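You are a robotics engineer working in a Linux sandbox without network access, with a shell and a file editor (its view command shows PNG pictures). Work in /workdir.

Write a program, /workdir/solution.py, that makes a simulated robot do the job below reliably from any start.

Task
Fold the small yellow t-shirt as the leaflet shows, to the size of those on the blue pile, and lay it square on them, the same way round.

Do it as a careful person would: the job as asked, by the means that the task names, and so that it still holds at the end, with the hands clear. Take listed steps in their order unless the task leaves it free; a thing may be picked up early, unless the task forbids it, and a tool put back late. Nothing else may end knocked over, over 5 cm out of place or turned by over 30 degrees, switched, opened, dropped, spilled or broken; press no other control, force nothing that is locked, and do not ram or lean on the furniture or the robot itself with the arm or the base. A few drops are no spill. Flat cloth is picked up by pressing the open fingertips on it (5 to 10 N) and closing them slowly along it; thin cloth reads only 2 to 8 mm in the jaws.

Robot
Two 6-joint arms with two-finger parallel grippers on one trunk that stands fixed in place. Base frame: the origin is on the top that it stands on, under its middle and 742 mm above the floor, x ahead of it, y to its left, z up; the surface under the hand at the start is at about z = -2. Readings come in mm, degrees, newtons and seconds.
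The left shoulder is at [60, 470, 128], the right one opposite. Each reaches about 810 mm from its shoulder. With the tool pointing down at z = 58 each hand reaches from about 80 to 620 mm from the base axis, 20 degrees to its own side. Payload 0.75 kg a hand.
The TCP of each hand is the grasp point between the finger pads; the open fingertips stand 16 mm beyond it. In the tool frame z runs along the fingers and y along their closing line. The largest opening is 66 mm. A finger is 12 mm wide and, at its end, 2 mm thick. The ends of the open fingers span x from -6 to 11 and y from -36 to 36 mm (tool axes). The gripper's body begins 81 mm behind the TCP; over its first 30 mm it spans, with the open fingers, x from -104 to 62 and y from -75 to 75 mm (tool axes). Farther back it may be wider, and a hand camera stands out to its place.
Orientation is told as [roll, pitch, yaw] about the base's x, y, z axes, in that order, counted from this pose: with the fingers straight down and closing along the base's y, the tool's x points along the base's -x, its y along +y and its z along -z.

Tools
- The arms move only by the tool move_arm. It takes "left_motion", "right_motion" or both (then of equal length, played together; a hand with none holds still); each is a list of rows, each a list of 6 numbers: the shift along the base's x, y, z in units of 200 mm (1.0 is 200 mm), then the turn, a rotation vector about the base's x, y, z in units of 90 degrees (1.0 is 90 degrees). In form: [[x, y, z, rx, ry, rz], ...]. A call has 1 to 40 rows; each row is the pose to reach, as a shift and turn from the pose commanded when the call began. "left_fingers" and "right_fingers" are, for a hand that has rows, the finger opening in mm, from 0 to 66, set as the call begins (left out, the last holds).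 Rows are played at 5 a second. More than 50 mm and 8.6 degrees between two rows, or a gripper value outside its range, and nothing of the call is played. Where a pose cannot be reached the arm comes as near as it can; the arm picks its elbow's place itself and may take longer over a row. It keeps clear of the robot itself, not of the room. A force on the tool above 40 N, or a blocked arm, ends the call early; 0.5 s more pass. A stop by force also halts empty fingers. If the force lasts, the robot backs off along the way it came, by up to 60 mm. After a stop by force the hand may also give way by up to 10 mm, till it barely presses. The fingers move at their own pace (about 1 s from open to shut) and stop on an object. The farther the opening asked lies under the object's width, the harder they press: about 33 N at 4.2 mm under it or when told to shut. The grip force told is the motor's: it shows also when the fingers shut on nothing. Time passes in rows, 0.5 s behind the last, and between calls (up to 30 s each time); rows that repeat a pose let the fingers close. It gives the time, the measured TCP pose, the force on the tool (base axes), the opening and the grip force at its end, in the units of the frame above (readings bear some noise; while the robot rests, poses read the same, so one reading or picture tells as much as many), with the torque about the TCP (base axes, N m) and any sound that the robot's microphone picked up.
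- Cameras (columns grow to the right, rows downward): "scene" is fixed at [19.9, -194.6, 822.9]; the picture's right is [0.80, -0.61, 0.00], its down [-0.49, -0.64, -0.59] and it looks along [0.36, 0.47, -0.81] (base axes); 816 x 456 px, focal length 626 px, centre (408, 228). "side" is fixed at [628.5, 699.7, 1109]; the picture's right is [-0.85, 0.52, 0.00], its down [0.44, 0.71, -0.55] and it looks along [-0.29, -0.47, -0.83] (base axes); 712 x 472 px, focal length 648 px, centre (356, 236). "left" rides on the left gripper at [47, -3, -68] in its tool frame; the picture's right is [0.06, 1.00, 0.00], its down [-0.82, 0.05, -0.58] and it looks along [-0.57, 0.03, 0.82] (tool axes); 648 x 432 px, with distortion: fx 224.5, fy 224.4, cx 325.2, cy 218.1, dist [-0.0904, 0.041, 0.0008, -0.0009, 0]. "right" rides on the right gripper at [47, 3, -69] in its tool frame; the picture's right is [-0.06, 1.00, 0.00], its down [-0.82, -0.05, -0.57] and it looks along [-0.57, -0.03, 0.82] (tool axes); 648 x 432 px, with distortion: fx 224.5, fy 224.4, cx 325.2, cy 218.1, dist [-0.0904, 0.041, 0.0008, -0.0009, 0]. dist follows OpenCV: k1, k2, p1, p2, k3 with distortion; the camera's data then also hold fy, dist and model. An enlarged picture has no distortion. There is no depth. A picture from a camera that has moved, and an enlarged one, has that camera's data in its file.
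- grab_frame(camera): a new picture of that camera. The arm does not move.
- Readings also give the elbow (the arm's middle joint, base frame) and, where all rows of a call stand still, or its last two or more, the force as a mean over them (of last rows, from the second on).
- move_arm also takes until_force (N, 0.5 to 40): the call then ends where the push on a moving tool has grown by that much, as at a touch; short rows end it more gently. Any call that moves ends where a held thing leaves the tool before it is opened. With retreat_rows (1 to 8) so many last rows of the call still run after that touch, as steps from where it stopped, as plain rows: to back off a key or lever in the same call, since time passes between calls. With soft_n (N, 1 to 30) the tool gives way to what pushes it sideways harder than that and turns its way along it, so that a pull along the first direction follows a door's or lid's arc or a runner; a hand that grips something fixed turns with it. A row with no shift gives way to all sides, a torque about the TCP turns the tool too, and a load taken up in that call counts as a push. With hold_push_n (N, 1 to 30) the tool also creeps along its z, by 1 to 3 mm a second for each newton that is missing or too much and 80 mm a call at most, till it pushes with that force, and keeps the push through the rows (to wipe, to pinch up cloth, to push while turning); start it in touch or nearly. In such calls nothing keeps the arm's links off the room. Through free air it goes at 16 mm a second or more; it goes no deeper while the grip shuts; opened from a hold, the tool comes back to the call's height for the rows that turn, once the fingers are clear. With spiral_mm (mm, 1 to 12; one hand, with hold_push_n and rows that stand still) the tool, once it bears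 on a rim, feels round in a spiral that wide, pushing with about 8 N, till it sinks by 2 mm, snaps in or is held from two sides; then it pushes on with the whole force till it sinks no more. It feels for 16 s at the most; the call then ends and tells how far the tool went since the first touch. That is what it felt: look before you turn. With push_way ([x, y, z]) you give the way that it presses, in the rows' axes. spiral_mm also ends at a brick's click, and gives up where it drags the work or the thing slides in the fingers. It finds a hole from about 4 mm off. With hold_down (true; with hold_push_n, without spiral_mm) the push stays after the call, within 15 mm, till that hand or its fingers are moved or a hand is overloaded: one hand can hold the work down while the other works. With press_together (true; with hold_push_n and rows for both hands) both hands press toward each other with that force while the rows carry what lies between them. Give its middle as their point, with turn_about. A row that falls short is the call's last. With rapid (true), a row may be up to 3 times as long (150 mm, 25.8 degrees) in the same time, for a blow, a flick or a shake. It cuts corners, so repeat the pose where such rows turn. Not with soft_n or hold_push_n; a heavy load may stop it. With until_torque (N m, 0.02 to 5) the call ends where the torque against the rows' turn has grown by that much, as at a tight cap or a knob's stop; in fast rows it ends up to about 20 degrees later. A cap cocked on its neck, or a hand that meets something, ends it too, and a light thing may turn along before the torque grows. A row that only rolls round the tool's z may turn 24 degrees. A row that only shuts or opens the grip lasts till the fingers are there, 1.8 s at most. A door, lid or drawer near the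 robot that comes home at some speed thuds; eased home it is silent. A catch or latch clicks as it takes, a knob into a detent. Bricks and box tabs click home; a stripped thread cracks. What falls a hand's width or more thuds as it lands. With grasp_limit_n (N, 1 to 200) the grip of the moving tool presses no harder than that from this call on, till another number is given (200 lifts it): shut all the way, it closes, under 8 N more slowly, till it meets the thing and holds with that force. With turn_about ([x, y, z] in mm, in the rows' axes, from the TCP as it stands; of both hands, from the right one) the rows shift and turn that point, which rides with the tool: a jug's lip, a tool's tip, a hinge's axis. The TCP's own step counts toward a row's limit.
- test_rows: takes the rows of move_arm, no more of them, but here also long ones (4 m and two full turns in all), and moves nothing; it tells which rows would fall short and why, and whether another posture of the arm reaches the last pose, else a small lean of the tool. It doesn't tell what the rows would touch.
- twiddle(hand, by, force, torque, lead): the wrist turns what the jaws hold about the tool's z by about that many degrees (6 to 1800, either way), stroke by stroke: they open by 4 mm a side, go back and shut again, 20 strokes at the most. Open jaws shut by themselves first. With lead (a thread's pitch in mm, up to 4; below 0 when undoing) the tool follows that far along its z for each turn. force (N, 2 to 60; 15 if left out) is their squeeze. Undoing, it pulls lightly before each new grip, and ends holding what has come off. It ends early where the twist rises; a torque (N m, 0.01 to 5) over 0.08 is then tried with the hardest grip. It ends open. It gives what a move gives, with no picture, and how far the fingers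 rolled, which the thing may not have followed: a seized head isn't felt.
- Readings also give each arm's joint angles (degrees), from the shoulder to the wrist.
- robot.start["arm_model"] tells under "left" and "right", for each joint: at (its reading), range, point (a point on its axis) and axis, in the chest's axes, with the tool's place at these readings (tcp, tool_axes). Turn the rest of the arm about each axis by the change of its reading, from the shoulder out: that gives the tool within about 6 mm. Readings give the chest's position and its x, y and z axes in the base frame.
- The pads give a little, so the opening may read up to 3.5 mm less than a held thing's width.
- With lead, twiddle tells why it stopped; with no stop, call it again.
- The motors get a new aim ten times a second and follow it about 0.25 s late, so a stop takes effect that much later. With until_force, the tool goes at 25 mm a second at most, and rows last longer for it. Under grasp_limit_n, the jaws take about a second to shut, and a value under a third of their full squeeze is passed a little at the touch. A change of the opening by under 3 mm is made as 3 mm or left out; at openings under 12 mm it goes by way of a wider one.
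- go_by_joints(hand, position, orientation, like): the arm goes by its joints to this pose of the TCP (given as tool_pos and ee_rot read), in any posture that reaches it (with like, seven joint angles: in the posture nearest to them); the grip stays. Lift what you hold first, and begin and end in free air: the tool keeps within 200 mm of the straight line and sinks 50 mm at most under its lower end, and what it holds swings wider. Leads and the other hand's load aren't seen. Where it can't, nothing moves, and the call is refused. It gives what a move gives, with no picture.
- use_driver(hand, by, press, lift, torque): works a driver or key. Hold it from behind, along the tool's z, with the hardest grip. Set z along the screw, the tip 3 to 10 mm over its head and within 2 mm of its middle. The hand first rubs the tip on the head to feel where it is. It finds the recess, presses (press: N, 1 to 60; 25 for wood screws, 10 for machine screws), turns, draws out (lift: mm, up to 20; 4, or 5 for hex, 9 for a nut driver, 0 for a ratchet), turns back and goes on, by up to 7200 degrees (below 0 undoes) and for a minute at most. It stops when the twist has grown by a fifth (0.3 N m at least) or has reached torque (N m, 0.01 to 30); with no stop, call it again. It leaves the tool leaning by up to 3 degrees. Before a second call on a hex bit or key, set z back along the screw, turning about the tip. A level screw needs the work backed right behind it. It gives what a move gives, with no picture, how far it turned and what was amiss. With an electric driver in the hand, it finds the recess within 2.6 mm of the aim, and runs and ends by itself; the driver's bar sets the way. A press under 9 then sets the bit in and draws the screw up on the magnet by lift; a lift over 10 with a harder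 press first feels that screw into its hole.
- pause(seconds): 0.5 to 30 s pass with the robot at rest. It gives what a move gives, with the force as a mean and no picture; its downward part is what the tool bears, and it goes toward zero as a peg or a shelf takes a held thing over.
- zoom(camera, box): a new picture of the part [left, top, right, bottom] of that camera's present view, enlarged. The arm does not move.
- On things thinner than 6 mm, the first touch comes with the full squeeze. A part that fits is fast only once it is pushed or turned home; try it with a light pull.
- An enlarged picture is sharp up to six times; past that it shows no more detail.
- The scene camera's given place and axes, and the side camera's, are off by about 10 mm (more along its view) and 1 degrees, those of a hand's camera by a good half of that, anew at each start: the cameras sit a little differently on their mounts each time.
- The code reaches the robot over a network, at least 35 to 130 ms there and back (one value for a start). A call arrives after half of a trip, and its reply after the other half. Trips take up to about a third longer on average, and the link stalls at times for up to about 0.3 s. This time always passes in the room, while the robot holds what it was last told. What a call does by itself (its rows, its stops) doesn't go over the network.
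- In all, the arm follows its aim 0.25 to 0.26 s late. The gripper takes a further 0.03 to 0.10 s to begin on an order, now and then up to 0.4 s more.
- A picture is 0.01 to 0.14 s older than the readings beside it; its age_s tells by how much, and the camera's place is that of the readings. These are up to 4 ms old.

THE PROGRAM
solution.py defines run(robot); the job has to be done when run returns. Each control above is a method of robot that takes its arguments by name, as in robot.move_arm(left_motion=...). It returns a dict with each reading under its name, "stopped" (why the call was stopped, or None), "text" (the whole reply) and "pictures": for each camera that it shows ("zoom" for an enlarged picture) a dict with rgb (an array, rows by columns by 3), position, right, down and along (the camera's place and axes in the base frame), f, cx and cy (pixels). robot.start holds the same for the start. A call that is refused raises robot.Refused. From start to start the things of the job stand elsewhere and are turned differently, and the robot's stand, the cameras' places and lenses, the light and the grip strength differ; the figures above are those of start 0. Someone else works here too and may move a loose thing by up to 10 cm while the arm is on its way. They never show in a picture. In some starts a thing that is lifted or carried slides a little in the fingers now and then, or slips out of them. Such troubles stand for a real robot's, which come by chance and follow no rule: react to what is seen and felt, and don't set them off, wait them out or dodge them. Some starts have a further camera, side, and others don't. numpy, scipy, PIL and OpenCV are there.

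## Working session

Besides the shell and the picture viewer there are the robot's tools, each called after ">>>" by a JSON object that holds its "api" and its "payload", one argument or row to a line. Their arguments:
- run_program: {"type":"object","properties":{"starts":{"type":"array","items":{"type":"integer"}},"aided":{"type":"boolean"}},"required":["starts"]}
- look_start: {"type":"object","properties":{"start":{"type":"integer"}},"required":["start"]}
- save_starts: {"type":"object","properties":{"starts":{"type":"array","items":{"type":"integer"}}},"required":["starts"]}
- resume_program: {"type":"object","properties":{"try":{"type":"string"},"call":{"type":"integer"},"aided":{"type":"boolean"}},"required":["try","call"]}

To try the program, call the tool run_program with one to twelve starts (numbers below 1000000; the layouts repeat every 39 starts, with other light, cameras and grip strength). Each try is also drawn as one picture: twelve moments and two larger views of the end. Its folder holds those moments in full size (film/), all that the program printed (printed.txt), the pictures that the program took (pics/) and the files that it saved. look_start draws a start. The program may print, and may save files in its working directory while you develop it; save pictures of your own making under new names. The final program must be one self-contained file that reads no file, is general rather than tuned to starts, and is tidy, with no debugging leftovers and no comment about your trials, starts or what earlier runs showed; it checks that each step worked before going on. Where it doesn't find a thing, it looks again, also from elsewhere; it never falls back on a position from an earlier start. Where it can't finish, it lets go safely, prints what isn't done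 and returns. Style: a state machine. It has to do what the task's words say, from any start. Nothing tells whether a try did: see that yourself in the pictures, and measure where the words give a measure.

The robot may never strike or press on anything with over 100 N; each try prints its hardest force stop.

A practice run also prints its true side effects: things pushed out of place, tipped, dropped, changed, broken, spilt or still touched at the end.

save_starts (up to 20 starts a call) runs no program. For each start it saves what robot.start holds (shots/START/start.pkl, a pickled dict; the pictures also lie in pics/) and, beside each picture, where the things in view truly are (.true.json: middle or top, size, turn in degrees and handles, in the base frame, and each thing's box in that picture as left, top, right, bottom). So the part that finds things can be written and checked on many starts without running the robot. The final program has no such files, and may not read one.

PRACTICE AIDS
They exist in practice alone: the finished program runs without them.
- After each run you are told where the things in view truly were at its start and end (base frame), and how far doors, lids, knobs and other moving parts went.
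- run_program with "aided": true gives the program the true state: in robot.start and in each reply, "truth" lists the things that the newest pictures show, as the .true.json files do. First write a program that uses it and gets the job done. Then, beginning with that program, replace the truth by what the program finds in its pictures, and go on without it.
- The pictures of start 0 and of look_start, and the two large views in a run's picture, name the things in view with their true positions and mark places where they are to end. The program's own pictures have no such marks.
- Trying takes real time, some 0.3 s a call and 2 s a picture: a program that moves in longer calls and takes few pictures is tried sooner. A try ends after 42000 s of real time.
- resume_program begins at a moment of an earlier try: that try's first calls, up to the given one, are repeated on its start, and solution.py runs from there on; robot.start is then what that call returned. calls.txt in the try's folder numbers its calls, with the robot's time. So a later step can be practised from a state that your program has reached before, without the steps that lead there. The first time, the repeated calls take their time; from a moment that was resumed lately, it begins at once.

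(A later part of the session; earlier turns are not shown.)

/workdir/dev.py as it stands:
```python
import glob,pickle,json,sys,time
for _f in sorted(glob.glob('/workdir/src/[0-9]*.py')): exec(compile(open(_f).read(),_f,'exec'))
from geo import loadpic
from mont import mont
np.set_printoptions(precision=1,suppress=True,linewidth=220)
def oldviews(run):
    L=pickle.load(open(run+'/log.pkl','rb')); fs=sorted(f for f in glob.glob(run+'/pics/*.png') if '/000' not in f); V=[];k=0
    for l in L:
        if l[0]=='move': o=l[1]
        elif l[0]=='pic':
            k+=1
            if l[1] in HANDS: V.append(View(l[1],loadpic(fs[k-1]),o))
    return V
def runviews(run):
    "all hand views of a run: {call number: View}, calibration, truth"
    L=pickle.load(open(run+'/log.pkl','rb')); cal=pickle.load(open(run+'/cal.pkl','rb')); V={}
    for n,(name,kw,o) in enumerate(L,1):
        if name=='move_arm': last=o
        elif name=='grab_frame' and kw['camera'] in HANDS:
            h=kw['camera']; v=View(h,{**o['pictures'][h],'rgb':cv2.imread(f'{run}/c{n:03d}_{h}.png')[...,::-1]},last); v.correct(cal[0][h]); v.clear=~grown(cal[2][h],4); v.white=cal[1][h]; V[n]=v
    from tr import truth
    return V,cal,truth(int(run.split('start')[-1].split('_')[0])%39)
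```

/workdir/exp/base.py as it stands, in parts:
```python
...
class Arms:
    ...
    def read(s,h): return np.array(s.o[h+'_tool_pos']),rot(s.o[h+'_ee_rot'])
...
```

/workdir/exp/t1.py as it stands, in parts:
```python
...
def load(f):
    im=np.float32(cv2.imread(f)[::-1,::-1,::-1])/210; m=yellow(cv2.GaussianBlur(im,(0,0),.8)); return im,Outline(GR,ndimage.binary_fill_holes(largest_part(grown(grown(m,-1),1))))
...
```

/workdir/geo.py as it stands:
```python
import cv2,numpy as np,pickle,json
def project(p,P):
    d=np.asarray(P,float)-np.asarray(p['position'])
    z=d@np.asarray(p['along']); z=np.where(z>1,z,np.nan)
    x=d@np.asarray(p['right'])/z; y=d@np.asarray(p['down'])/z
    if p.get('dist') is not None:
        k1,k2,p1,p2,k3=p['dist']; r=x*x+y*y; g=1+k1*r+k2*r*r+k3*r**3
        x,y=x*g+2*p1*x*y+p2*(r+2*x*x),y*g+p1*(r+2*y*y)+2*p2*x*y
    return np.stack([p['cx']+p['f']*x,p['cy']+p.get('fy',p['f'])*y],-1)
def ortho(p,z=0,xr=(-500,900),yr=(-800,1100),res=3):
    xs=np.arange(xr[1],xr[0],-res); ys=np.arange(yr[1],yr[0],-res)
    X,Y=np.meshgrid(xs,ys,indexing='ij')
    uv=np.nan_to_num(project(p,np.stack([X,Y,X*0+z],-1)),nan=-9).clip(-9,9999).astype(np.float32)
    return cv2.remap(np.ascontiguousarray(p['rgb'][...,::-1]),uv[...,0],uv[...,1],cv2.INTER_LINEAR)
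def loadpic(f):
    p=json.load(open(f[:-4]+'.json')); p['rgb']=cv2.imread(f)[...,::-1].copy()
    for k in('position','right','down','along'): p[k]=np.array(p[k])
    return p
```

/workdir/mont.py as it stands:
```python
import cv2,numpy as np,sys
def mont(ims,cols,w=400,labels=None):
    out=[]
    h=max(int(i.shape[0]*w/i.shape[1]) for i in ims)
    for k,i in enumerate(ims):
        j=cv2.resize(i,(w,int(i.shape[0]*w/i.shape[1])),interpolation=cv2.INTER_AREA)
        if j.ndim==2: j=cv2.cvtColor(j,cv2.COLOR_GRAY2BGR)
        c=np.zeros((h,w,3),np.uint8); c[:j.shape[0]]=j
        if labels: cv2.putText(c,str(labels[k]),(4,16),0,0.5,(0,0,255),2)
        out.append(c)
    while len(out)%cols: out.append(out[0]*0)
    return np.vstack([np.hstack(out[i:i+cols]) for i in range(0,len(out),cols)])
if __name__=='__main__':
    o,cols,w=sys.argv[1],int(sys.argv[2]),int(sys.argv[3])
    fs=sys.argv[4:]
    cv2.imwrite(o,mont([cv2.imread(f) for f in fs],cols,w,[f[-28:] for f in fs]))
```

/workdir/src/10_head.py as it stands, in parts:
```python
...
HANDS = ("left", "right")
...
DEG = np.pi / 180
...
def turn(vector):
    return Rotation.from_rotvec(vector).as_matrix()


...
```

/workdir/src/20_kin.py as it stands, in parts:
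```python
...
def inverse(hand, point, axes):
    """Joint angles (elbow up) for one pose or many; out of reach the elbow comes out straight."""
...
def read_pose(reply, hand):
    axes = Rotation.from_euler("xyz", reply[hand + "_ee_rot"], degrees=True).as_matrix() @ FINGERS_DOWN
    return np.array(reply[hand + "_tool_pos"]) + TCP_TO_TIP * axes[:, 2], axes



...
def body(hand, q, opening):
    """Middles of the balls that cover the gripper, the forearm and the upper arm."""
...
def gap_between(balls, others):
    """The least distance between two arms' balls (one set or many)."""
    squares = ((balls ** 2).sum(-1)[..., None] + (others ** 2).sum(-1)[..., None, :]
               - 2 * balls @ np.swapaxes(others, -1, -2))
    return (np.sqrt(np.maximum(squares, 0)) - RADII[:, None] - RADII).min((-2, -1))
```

View /workdir/v/a.png

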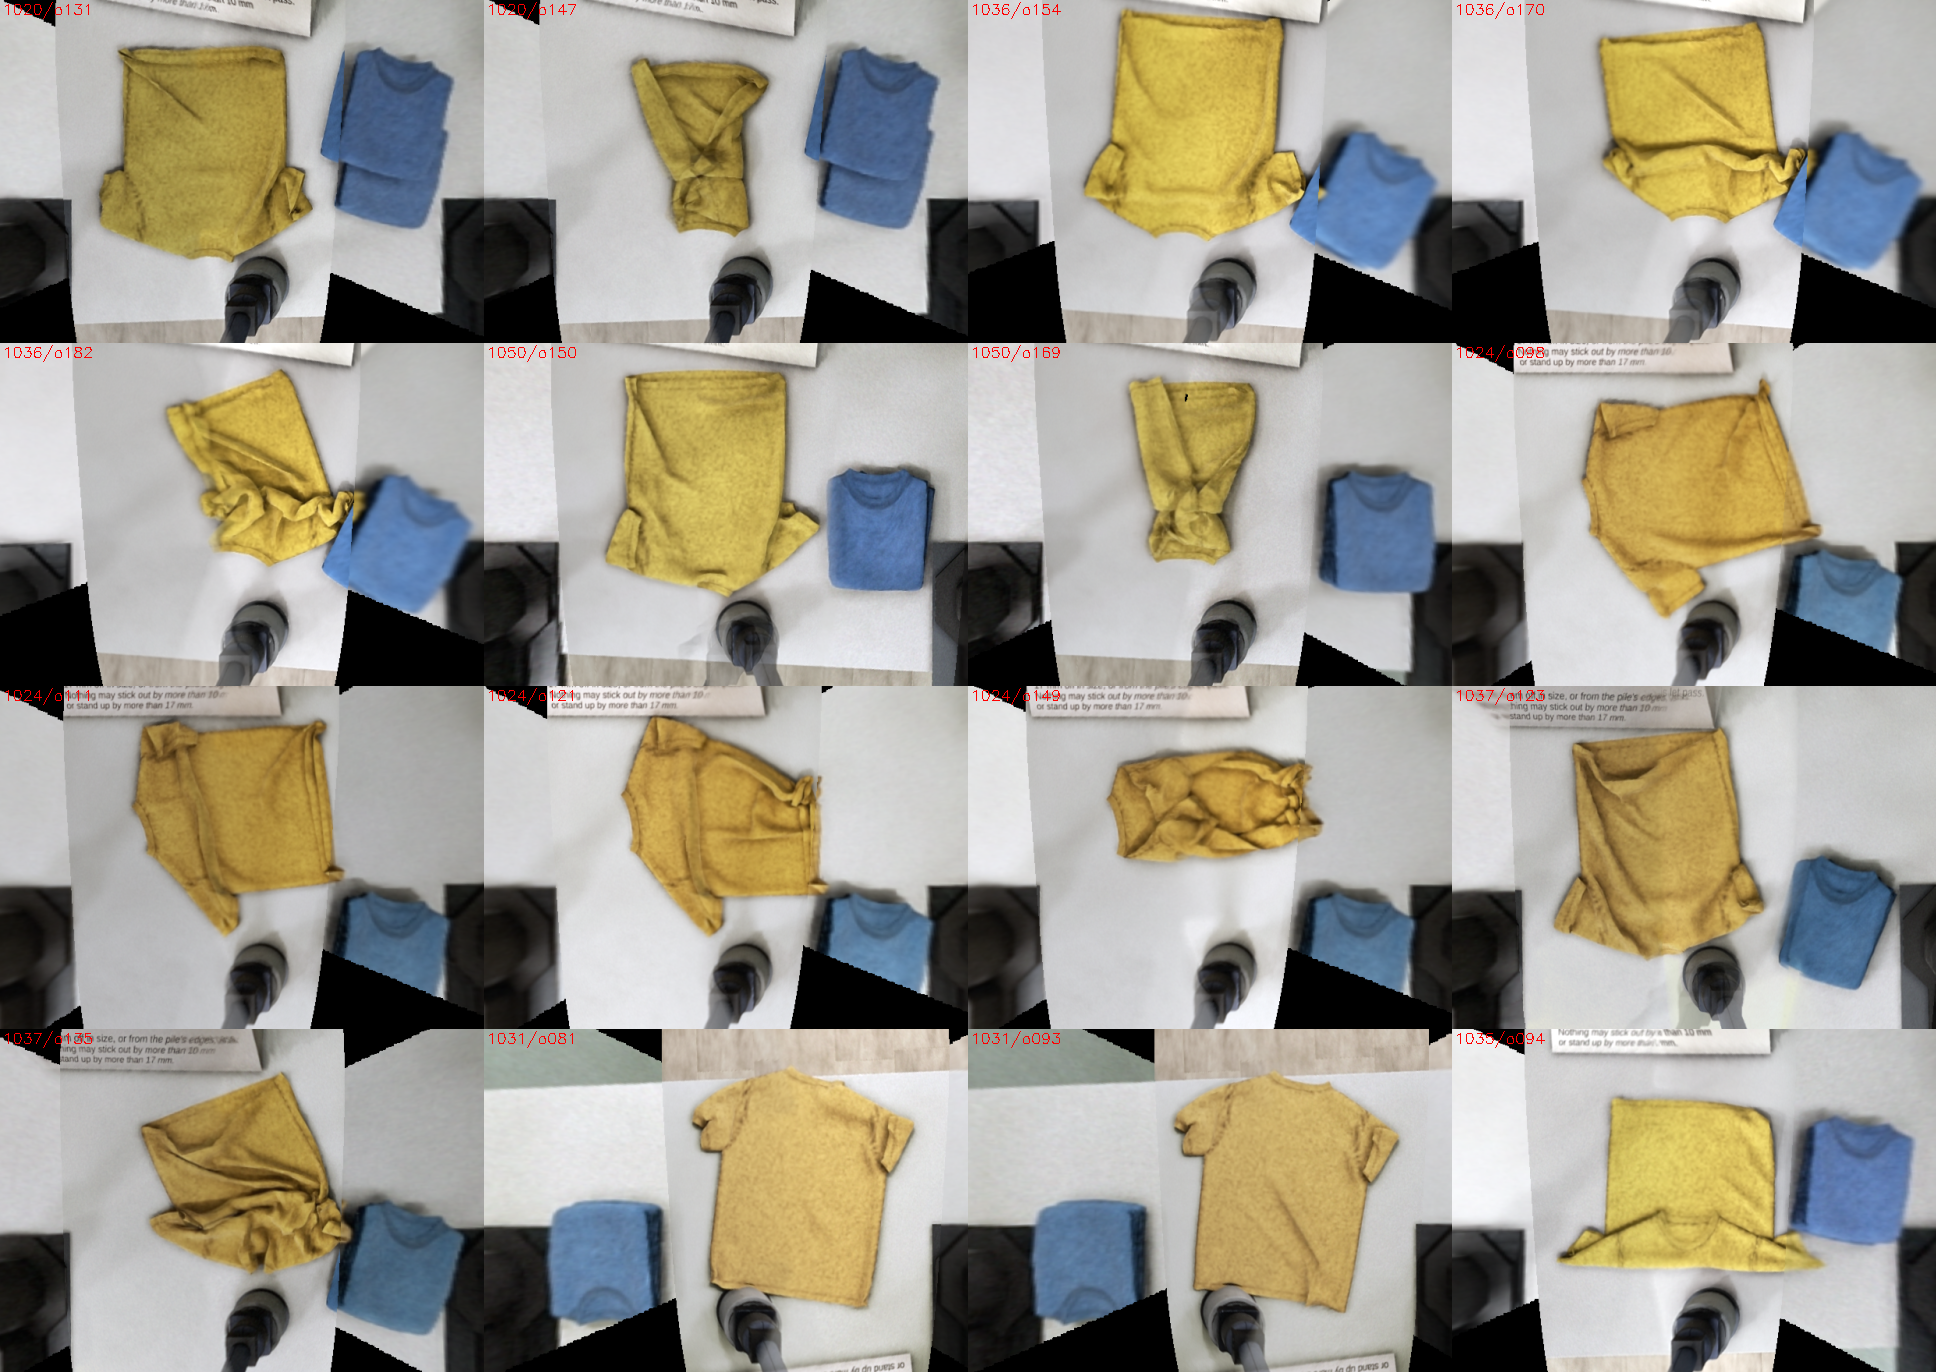

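```bash
cd /workdir && which gcc cc g++ clang tcc; sed -n '/ROUND 2/,/ROUND 3/p' runs/010_start1020/notes.txt | cut -c1-170 | head -12; for s in 1025 1033 1019; do grep -m1 -B3 "passed i" runs/010_start$s/notes.txt | cut -c1-170; done; grep -h -B1 "!!.*reach" runs/010*/notes.txt | cut -c1-330; grep ROUND runs/010_start1019/notes.txt | cut -c1-100; grep -A12 Traceback runs/010_start1031/notes.txt | tail -3| cut -c1-200
```

```text
ROUND 2 area 59105 like 0.0 len [225.2 190. ] print True -> spread
#49 63.0s/325 rows 7 l:[236 323  46] F[ 0.2 -0.4  1.1] w35.9/0 r:[182 -96  48] F[-0.5  1.2  1.2] w35.9/0 
#50 64.7s/336 rows 4 l:[239 324   6] F[-0.9  0.3  1. ] w35.9/0 r:[183 -93   6] F[ 0.4 -0.3  1.4] w35.9/0 
#51 65.5s/347 rows 1 l:[239 324   4] F[0.6 0.3 2.3] w35.9/0 r:[184 -93   5] F[-0.3  0.4  5.5] w35.9/0 
#52 66.4s/360 rows 1 l:[239 324   2] F[0.7 0.7 4.9] w35.9/0 
#53 67.2s/372 rows 1 l:[240 324   2] F[-0.8  1.4 11.7] w35.9/0 
#54 72.8s/469 rows 1 l:[239 324   2] F[-1.4 -1.   6.5] w3.0/29 r:[186 -94   4] F[ 0.9 -0.3  7.2] w6.7/4 
#55 75.3s/511 rows 9 l:[178 293 334] F[ 0.2 -0.3 -1.3] w3.0/30 r:[ 121 -117  336] F[1.5 1.9 2.4] w2.6/29 
#56 77.1s/533 rows 3 l:[182 321 338] F[-0.2 -0.1 -0.5] w3.0/28 r:[ 116 -144  337] F[1.  3.  2.8] w2.6/29 
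#57 80.1s/573 rows 11 l:[491 276   8] F[-3.6  1.4  0.2] w3.0/29 r:[ 429 -190   15] F[-2.3 -1.3  0.7] w2.6/29 
#58 81.4s/591 rows 1 l:[493 275   7] F[-5.   2.2  0.3] w30.0/0 r:[ 432 -189   15] F[-0.6 -1.1  0.3] w29.6/0 
#59 82.6s/600 rows 3 l:[491 277  54] F[-1.  -0.3 -1.1] w30.0/0 r:[ 428 -194   63] F[-0.4 -0.2 -1.4] w29.6/0 
#79 104.5s/714 rows 1 l:[232 418  -6] F[-0.4 -0.3  1.7] w36.1/0 
#80 105.3s/724 rows 1 l:[232 418  -7] F[-2.  -2.1  9. ] w35.6/0 
#81 111.0s/788 rows 1 l:[233 418  -7] F[ 2.8 -0.3  7.9] w0.2/28 r:[203  15   0] F[-0.6 -1.5  6.9] w4.4/7 
#82 112.2s/804 rows 1 l:[220 416  -6] F[-1.3  1.3  0.4] w24.0/0 r:[203  15   0] F[1.2 0.8 7.1] w30.1/0 stopped in row 1 (left hand): the force on the tool passed its limi
#52 60.5s/304 rows 1 l:[345 302  -1] F[0.1 0.1 4.3] w35.9/0 
#53 61.3s/318 rows 1 l:[345 302  -1] F[-4.4  4.  20.5] w35.2/0 r:[ 330 -174   35] F[-0.6  0.9  8.8] w36.3/0 
#54 63.1s/344 rows 1 l:[346 303  -1] F[-1.8  3.4 16.4] w2.9/33 r:[ 330 -175   33] F[0.2 0.4 6.8] w0.0/25 
#55 64.2s/358 rows 1 l:[337 301  -1] F[-0.7  0.1  0.1] w20.2/0 r:[ 332 -175   33] F[0.8 0.4 5.3] w29.7/0 stopped in row 1 (left hand): the force on the tool passed its li
#207 288.6s/2555 rows 1 r:[ 155 -235    2] F[-0.1  0.5  2.2] w35.7/0 
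#208 289.3s/2574 rows 1 r:[ 155 -235   -2] F[-0.3 -0.1  1.7] w35.7/0 
#209 290.1s/2584 rows 1 r:[ 155 -235   -3] F[-0.3 -0.6  9.6] w35.7/0 
#210 291.1s/2598 rows 1 l:[440  90  -1] F[-0.2  0.4  6. ] w7.8/1 r:[ 148 -238   -3] F[0.  0.  9.5] w2.4/22 stopped in row 1 (right hand): the force on the tool passed its
#64 82.6s/312 rows 6 l:[251 238 350] F[ 0.1  0.1 -2.1] w65.8/0 r:[233 -83 359] F[0.3 0.5 1. ] w66.0/0 
   !! right hand out of reach, approached as far as the arm can: row 6 (row 6: joint 5 at its end (1 is at the shoulder); short by 11.0 mm and 2.0 degrees)
--
#88 117.6s/896 rows 27 l:[52 29 39] F[-0.7  3.2  0.3] w1.6/24 r:[  40 -203   46] F[ 0.6 -2.7 -0.6] w3.4/19 
   !! left hand out of reach, approached as far as the arm can: row 9 (row 9: the arm would meet the robot's body; short by 2.0 mm and 3.0 degrees)
--
#60 72.8s/265 rows 19 l:[385 -34 168] F[ 0.8 -0.7 -1.3] w2.9/33 
   !! left hand out of reach, approached as far as the arm can: row 4 (row 4: the arm is stretched; short by 13.0 mm and 2.0 degrees)
--
#102 141.8s/1100 rows 20 l:[348  -7 244] F[-1.3  1.8 -0.3] w2.9/8 
   !! left hand out of reach, approached as far as the arm can: row 5 (row 5: the arm is stretched; short by 24.0 mm and 3.0 degrees)
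--
#177 269.5s/2607 rows 1 l:[465 104   1] F[ 3.7 -3.4  1.9] w22.3/0 r:[262  63  11] F[1.2 1.4 0.8] w21.6/0 
   !! left hand out of reach, approached as far as the arm can: row 1 (row 1: the arm is stretched; short by 0.0 mm and 4.0 degrees)
--
#151 233.8s/1805 rows 3 l:[217 -41  51] F[ 0.6  0.9 -2.7] w22.0/0 r:[418  31  48] F[-0.4 -1.  -2.9] w22.5/0 
   !! left hand out of reach, approached as far as the arm can: row 3 (row 3: the arm would meet the other arm; short by 15.0 mm and 0.0 degrees)
--
#153 235.7s/1808 rows 3 l:[216 -42  57] F[-0.6  0.3 -2.1] w30.0/0 r:[416  32  78] F[-1.1 -1.6 -2.2] w30.5/0 
   !! left hand out of reach, approached as far as the arm can: row 1 (row 1: the arm would meet the other arm; short by 15.0 mm and 0.0 degrees)
--
#154 236.5s/1809 rows 1 l:[216 -42  57] F[ 0.1  0.3 -2.3] w30.0/0 r:[416  32  78] F[-0.8 -1.7 -1.3] w30.5/0 
   !! right hand out of reach, approached as far as the arm can: row 1 (row 1: the arm would meet the other arm; short by 15.0 mm and 3.0 degrees)
#155 237.3s/1809 rows 2 l:[216 -42  66] F[-0.5 -0.2 -1.3] w30.0/0 r:[413  30  88] F[-0.4  0.4  0.4] w30.5/0 
   !! left hand out of reach, approached as far as the arm can: row 1 (row 1: the arm would meet the other arm; short by 12.0 mm and 0.0 degrees)
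   !! right hand out of reach, approached as far as the arm can: row 1 (row 1: the arm would meet the other arm; short by 20.0 mm and 5.0 degrees)
#156 238.6s/1811 rows 12 l:[216 -42  68] F[ 0.5 -2.9 -0.1] w66.0/0 r:[407  19 265] F[ 0.8 -1.  -0.8] w66.0/0 
   !! right hand out of reach, approached as far as the arm can: row 3 (row 3: the arm is stretched; short by 12.0 mm and 1.0 degrees)
--
#198 287.0s/2276 rows 6 l:[610 284 104] F[-1.7  0.2  0.6] w50.5/0 r:[ 471 -182  112] F[ 3.4  1.  -0.6] w49.7/0 
   !! left hand out of reach, approached as far as the arm can: row 2 (row 2: joint 2 at its end (1 is at the shoulder); short by 12.0 mm and 1.0 degrees)
ROUND 1 area 30525 like 0.0 len None print True -> string_out
ROUND 2 area 62291 like 0.0 len [230.7 277.6] print True -> spread
ROUND 3 area 78093 like 0.53 len [329.9 167.2] print False -> spread
ROUND 4 area 64044 like 0.58 len [374.4 159.8] print False -> string_out
ROUND 5 area 61413 like 0.0 len [153.4 255.5] print False -> spread
ROUND 6 area 92639 like 0.02 len [438.8 156.3] print False -> spread
ROUND 7 area 106740 like 0.69 len [317.4 244. ] print False -> spread
ROUND 8 area 76983 like 0.27 len [428.6 177.4] print False -> spread
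ROUND 9 area 105979 like 0.66 len [350.9 278.3] print False -> spread
ROUND 10 area 79681 like 0.23 len [429.9 155.9] print False -> spread
ROUND 11 area 106290 like 0.69 len [332.8 226.1] print False -> spread
ROUND 12 area 75100 like 0.24 len [433.  196.9] print False -> spread
ROUND 13 area 75100 like 0.24 len [433.  196.9] print False -> finish
  File "solution.py", line 874, in go
    raise Trouble(fault)
<run_path>.Trouble: left hand out of reach, approached as far as the arm can: row 9 (row 9: the arm would meet the robot's body; short by 2.0 mm and 3.0 degrees)which: no gcc in (/usr/local/sbin:/usr/local/bin:/usr/sbin:/usr/bin:/sbin:/bin)
which: no cc in (/usr/local/sbin:/usr/local/bin:/usr/sbin:/usr/bin:/sbin:/bin)
which: no g++ in (/usr/local/sbin:/usr/local/bin:/usr/sbin:/usr/bin:/sbin:/bin)
which: no clang in (/usr/local/sbin:/usr/local/bin:/usr/sbin:/usr/bin:/sbin:/bin)
which: no tcc in (/usr/local/sbin:/usr/local/bin:/usr/sbin:/usr/bin:/sbin:/bin)
```

```bash
cd /workdir && cat > pick.py <<'E'
import sys,cv2,numpy as np,glob
# pick.py run cols scale start/name ...
run,cols,sc=sys.argv[1],int(sys.argv[2]),float(sys.argv[3]); ims=[]
for f in sys.argv[4:]:
  for g in sorted(glob.glob(f'runs/{run}_*'+f.replace('/','*/',1)+'*.png')):
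    a=cv2.imread(g); w=int(620*sc); a=cv2.resize(a,(w,int(w*a.shape[0]/a.shape[1])),interpolation=cv2.INTER_AREA); c=np.zeros((int(440*sc),w,3),np.uint8); c[:len(a)]=a[:len(c)]
    cv2.putText(c,g.split('start')[-1][:-4],(2,14),0,.5,(0,0,255),1); ims.append(c)
while len(ims)%cols: ims.append(ims[0]*0)
cv2.imwrite('v/a.png',np.vstack([np.hstack(ims[i:i+cols]) for i in range(0,len(ims),cols)]))
E
python3 pick.py 010 4 .7 1020/o048 1020/o062 1019/o147 1019/o184 1015/o073 1051/o065 1025/o112 1033/o106 1024/o083 1036/o123 1050/o112 1031/o061
```

```text
(no output)
```

View /workdir/v/a.png

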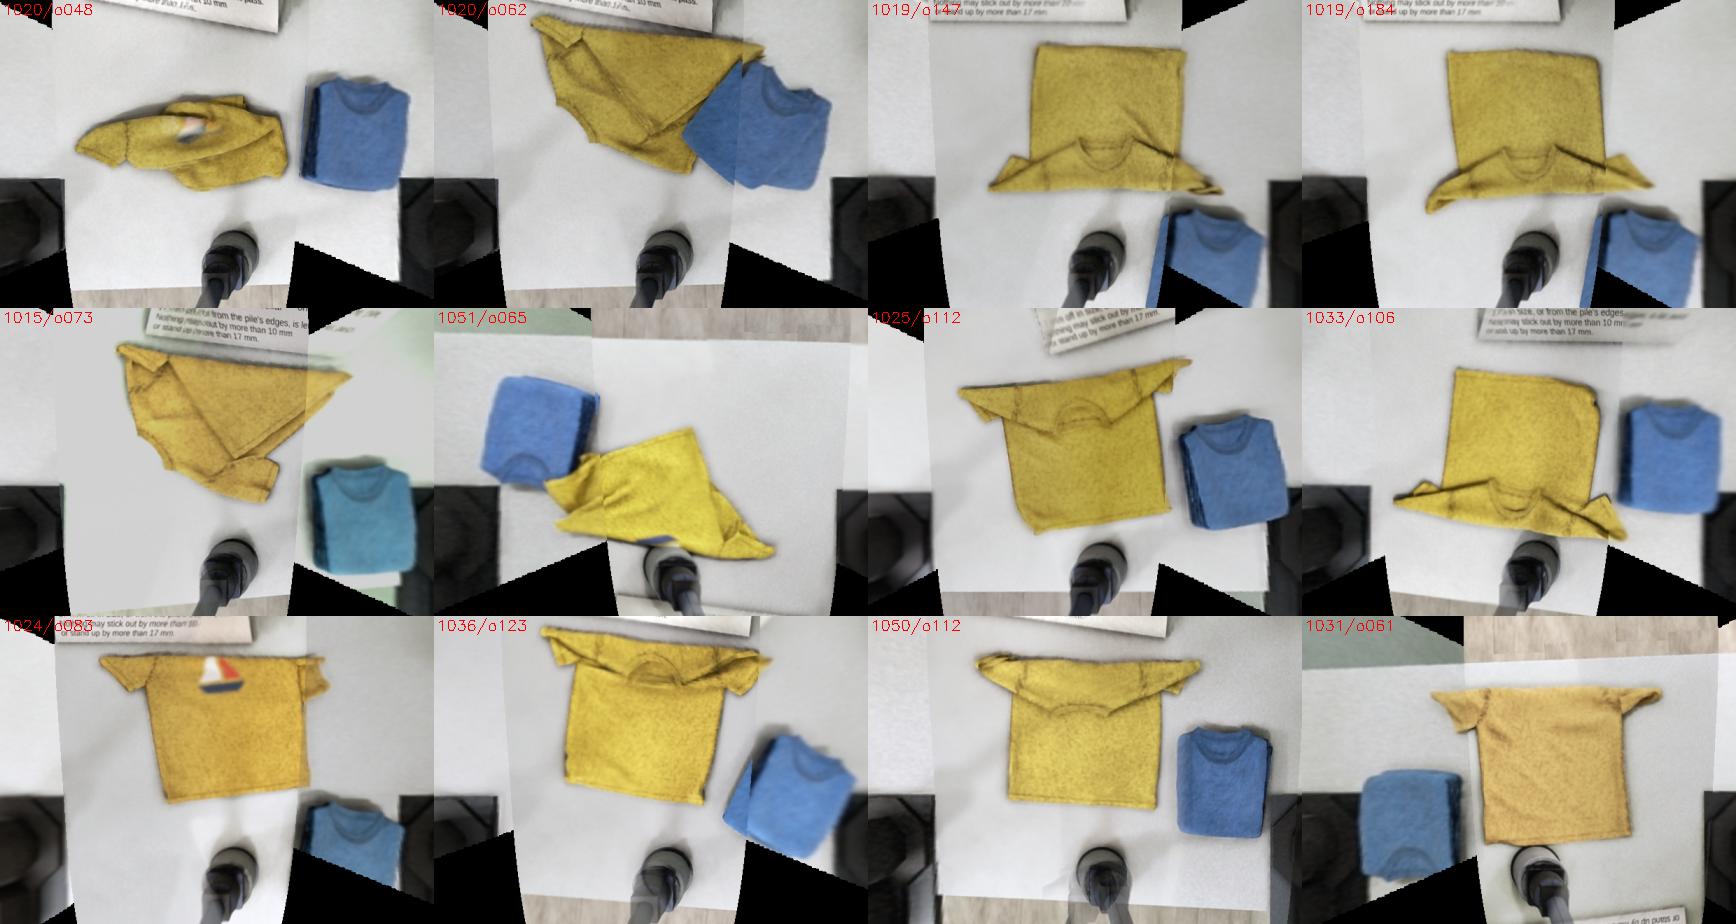

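```bash
cd /workdir && ls runs/010_start1020/film | head -20; sed -n 1,40p src/40_calib.py; python3 - <<'E'
import pickle,cv2,numpy as np,glob
r='runs/010_start1020/'
cal=pickle.load(open(r+'cal.pkl','rb')); ims=[]
for f,h in(('c061_left','left'),('c062_right','right')):
    a=cv2.imread(r+f+'.png'); c=cv2.findContours(np.uint8(cal[2][h]),cv2.RETR_LIST,cv2.CHAIN_APPROX_NONE)[0]; cv2.drawContours(a,c,-1,(0,0,255),1); ims.append(a)
fs=sorted(glob.glob(r+'film/*')); a=cv2.imread(fs[4]); ims.append(cv2.resize(a,(int(a.shape[1]*432/a.shape[0]),432)))
cv2.imwrite('v/a.png',np.hstack(ims))
L=pickle.load(open(r+'log.pkl','rb'))
for n,(nm,kw,o) in enumerate(L,1):
    if nm=='grab_frame' and 45<n<95: print(n,[(np.int_(t['centre']).tolist(),t['yaw']) for t in o.get('truth',[]) if 'blue' in t['name']])
E
```

```text
00_0s.png
01_24s.png
02_39s.png
03_56s.png
04_73s.png
05_96s.png
06_109s.png
07_132s.png
08_148s.png
09_175s.png
10_204s.png
11_242s.png

# ---------------------------------------------------------------- calibration

ERROR_SPREAD = np.r_[np.array([1.5, 0.7, 0.8, 4, 2, 3, 0.5, 0.5, 0.5]) * DEG, 5, 5, 8]
FINGER_CORNERS = np.array([[7.5, -33.0, 0.0], [7.5, 33.0, 0.0]])


def finger_mask(views):
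    """The fingers are what stays dark in all pictures of one hand."""
    bright = np.sort([view.rgb.max(2) for view in views], 0)[-2]
    dark = bright < 0.58 * np.median(bright[:150])
    dark[:120] = False
    return grown(grown(dark, -1), 1)


def finger_corners(mask, view):
    """Pixels of the fingertips' near inner corners."""
    point, axes = view.mount
    middle = -point @ axes
    split = view.matrix[0, 2] + view.matrix[0, 0] * middle[0] / middle[2]
    corners = []
    for sign in (-1, 1):
        score = np.where(sign * (columns - split) > 0, rows + 0.6 * sign * columns, np.inf)
        best = score < score.min() + 0.7
        corners.append([columns[best].mean() - 0.8 * sign, rows[best].mean() - 0.8])
    return np.array(corners)


def features(view):
    """Keypoints' rays and descriptors, from the plain picture and from its view from above."""
    sift = cv2.SIFT_create(1200, contrastThreshold=0.008)
    grid = Grid((-150, -500), (520, 500), 1.5)
    grey = cv2.cvtColor(view.rgb, cv2.COLOR_RGB2GRAY)
    clear = grown(view.clear, -8)
    flat, flat_clear = view.from_above(grid, 25.0, grey, clear)
    found = []
    for image, mask in ((grey, clear), (flat, grown(flat_clear > 0.99, -4))):
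        points, descriptors = sift.detectAndCompute(image, mask.astype(np.uint8))
        if len(points) < 2:
47 [([263, -234, 31], -97.0), ([261, -248, 10], -100.0)]
48 [([263, -234, 31], -97.0), ([261, -248, 10], -100.0)]
61 [([281, -165, 31], -132.0), ([264, -246, 10], -102.0)]
62 [([281, -165, 31], -132.0), ([264, -246, 10], -102.0)]
74 [([282, -157, 31], -135.0), ([262, -247, 10], -103.0)]
75 [([282, -157, 31], -135.0), ([262, -247, 10], -103.0)]
91 [([299, -212, 31], -107.0), ([246, -250, 10], -103.0)]
92 [([299, -212, 31], -107.0), ([246, -250, 10], -103.0)]
```

View /workdir/v/a.png

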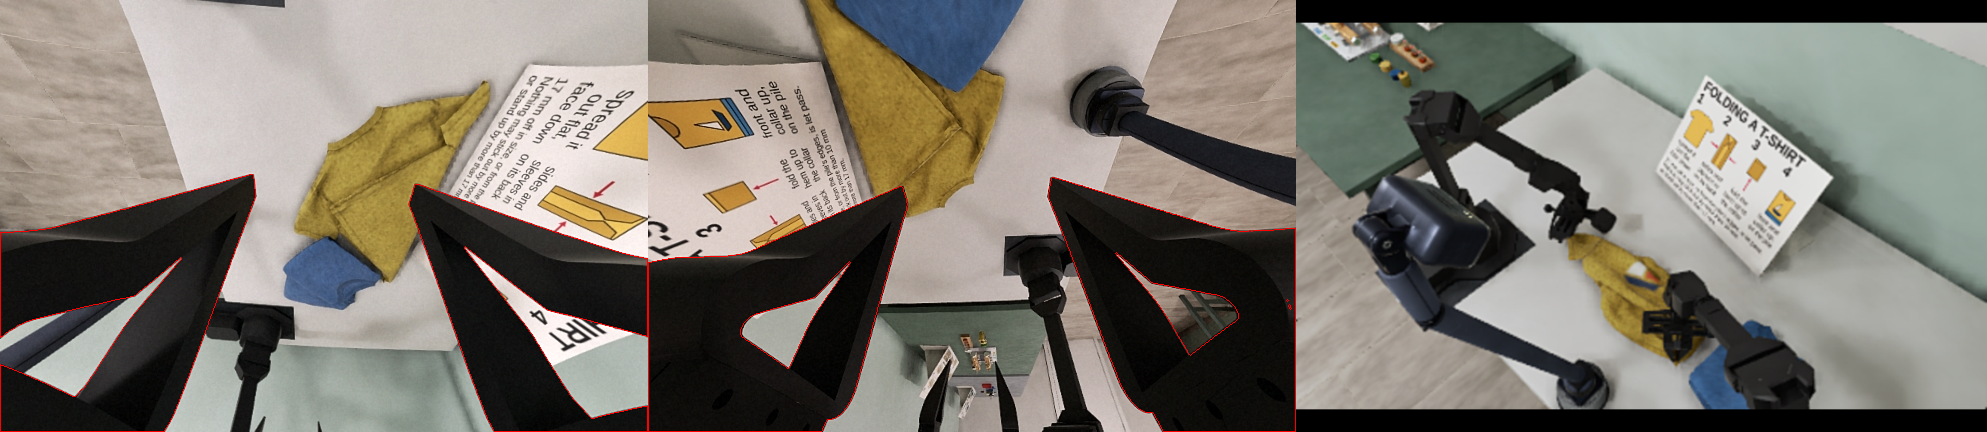

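```bash
cd /workdir && python3 - <<'E'
import pickle,glob,numpy as np
exec(open('dev.py').read())
# joints at the reach complaints, and gaps at the "other arm" complaints
for r in sorted(glob.glob('runs/010*')):
    L=pickle.load(open(r+'/log.pkl','rb')); cal=pickle.load(open(r+'/cal.pkl','rb'))
    print(r[-4:],{h:np.degrees(e[:6]) for h,e in cal[0].items()})
    for n,(nm,kw,o) in enumerate(L,1):
        if nm=='move_arm' and 'out of reach' in o['text']:
            q={h:inverse(h,*read_pose(o,h)) for h in HANDS}
            print('   ',n,o['stopped'],[l[-60:] for l in o['text'].split('\n') if 'reach' in l][0],'gap',round(gap_between(*[body(h,q[h],25) for h in HANDS])),*[np.degrees(q[h]).round() for h in HANDS])
            if 'stretched' in o['text']:
                h='left' if 'left hand out' in o['text'] else 'right'; p,A=read_pose(prev,h)
                print('       rows elbow',[int(inverse(h,p-16*A[:,2]+200*np.array(x[:3])+16*(turn(np.array(x[3:])*np.pi/2)@A)[:,2],turn(np.array(x[3:])*np.pi/2)@A)[2]/DEG) for x in kw[h+'_motion']])
        if nm=='move_arm': prev=o
E
```

```text
1015 {'left': array([-0.1, -0.4,  0.5, -0. , -1.9, -1.2]), 'right': array([-0.5,  0.2, -0.6,  1.1, -0.4,  4.9])}
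1019 {'left': array([ 0.6,  0.1,  0.1, -2.8, -1.4, -0.2]), 'right': array([-1.2, -0.2,  0.4,  1.1,  1.3,  1.7])}
1020 {'left': array([ 1. , -0.1,  0.4, -2.2, -0.8, -0.6]), 'right': array([ 0.3, -0.4,  0.7, -1.2, -1.6, -2.7])}
1024 {'left': array([ 0.7, -0.3,  0.7, -1.5, -1. , -0. ]), 'right': array([ 0.9,  0.3,  0. , -2.3, -1.6, -2. ])}
    64 None nd (1 is at the shoulder); short by 11.0 mm and 2.0 degrees) gap 99 [-52.   7.  56.   3. 119.  40.] [ 65.  35.  13.   2. 126. -21.]
1025 {'left': array([ 0.8,  0.1,  0.3, -0.9,  1.7,  3.2]), 'right': array([ 1.2,  0.3,  0.3, -2.1, -1. ,  0. ])}
1031 {'left': array([ 0.9, -0. ,  0.2, -2. , -2.5,  2.2]), 'right': array([ 0.4,  0.1,  0.2, -0.6, -3.2,  3.5])}
    88 None ould meet the robot's body; short by 2.0 mm and 3.0 degrees) gap 119 [-77.  29.  96. -39.  52.  80.] [ 100.    2.  123.  -10.   52. -158.]
1033 {'left': array([-1.4, -0.1,  0.2,  1.7, -1.6,  0.4]), 'right': array([-1.2, -0. , -0.1,  0.9,  2.7, -0.5])}
1035 {'left': array([0.5, 1. , 0.3, 1.4, 0.9, 3.3]), 'right': array([-1. , -0.2,  0.9,  2.8, -1.1, -1.1])}
1036 {'left': array([ 0.4,  0. ,  0.1,  0.1, -0.3, -0.5]), 'right': array([ 1. , -0.2,  0.7, -1.8, -2.2, -0.7])}
    60 None w 4: the arm is stretched; short by 13.0 mm and 2.0 degrees) gap 276 [-57.  65.   2.  -0. 101. 110.] [ 12. -11.  91.   3. 102.  -4.]
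       rows elbow [24, 18, 8, 9, 29, 42, 39, 36, 28, 42, 33, 24, 19, 23, 40, 52, 71, 85, 96]
    102 None w 5: the arm is stretched; short by 24.0 mm and 3.0 degrees) gap 282 [-60.  57.   2.   3. 109. -27.] [ 11. -12.  90.   3. 104.  -4.]
       rows elbow [43, 40, 32, 21, 0, 0, 12, 27, 38, 25, 40, 30, 19, 13, 19, 39, 51, 60, 76, 87]
    177 None ow 1: the arm is stretched; short by 0.0 mm and 4.0 degrees) gap 53 [-44.  71.  21.   5.  99.  41.] [ 65.  49.  64.  16.  51. -37.]
       rows elbow [22]
1037 {'left': array([-0.6,  0.2,  0.3,  3.7,  2.2, -0.4]), 'right': array([ 1.2, -0.1,  0.1, -0.8, -1.9,  2.8])}
    151 None  would meet the other arm; short by 15.0 mm and 0.0 degrees) gap -5 [-75.  46.  58.   5.  70.  -6.] [ 59.  69.  18. -14.  86. -54.]
    153 None  would meet the other arm; short by 15.0 mm and 0.0 degrees) gap -1 [-75.  46.  57.   5.  71.  -6.] [ 59.  69.  11. -14.  91. -55.]
    154 None  would meet the other arm; short by 15.0 mm and 3.0 degrees) gap -1 [-75.  46.  57.   5.  71.  -6.] [ 59.  69.  11. -14.  91. -55.]
    155 None  would meet the other arm; short by 12.0 mm and 0.0 degrees) gap -7 [-75.  46.  56.   5.  72.  -6.] [ 60.  70.   9. -14.  94. -56.]
    156 None w 3: the arm is stretched; short by 12.0 mm and 1.0 degrees) gap 64 [-75.  46.  56.   4.  72.  -6.] [ 60.  56.   3. -14.  96. -57.]
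       rows elbow [8, 8, 8, 14, 19, 25, 31, 31, 31, 31, 31, 31]
1050 {'left': array([ 0.7, -0.3,  0.2, -2. , -0.7, -1.1]), 'right': array([-0. , -0.1,  0.3, -0.3, -0.6, -0.4])}
    198 None nd (1 is at the shoulder); short by 12.0 mm and 1.0 degrees) gap 482 [ -1.  81.   3. -60. 106.  66.] [13. 33. 99. 88. 60. 85.]
1051 {'left': array([-0.2,  0.1,  0.4, -1.3, -2.4, -2.3]), 'right': array([ 0. ,  0.1,  0.4, -2.4,  1.6, -0.6])}
```

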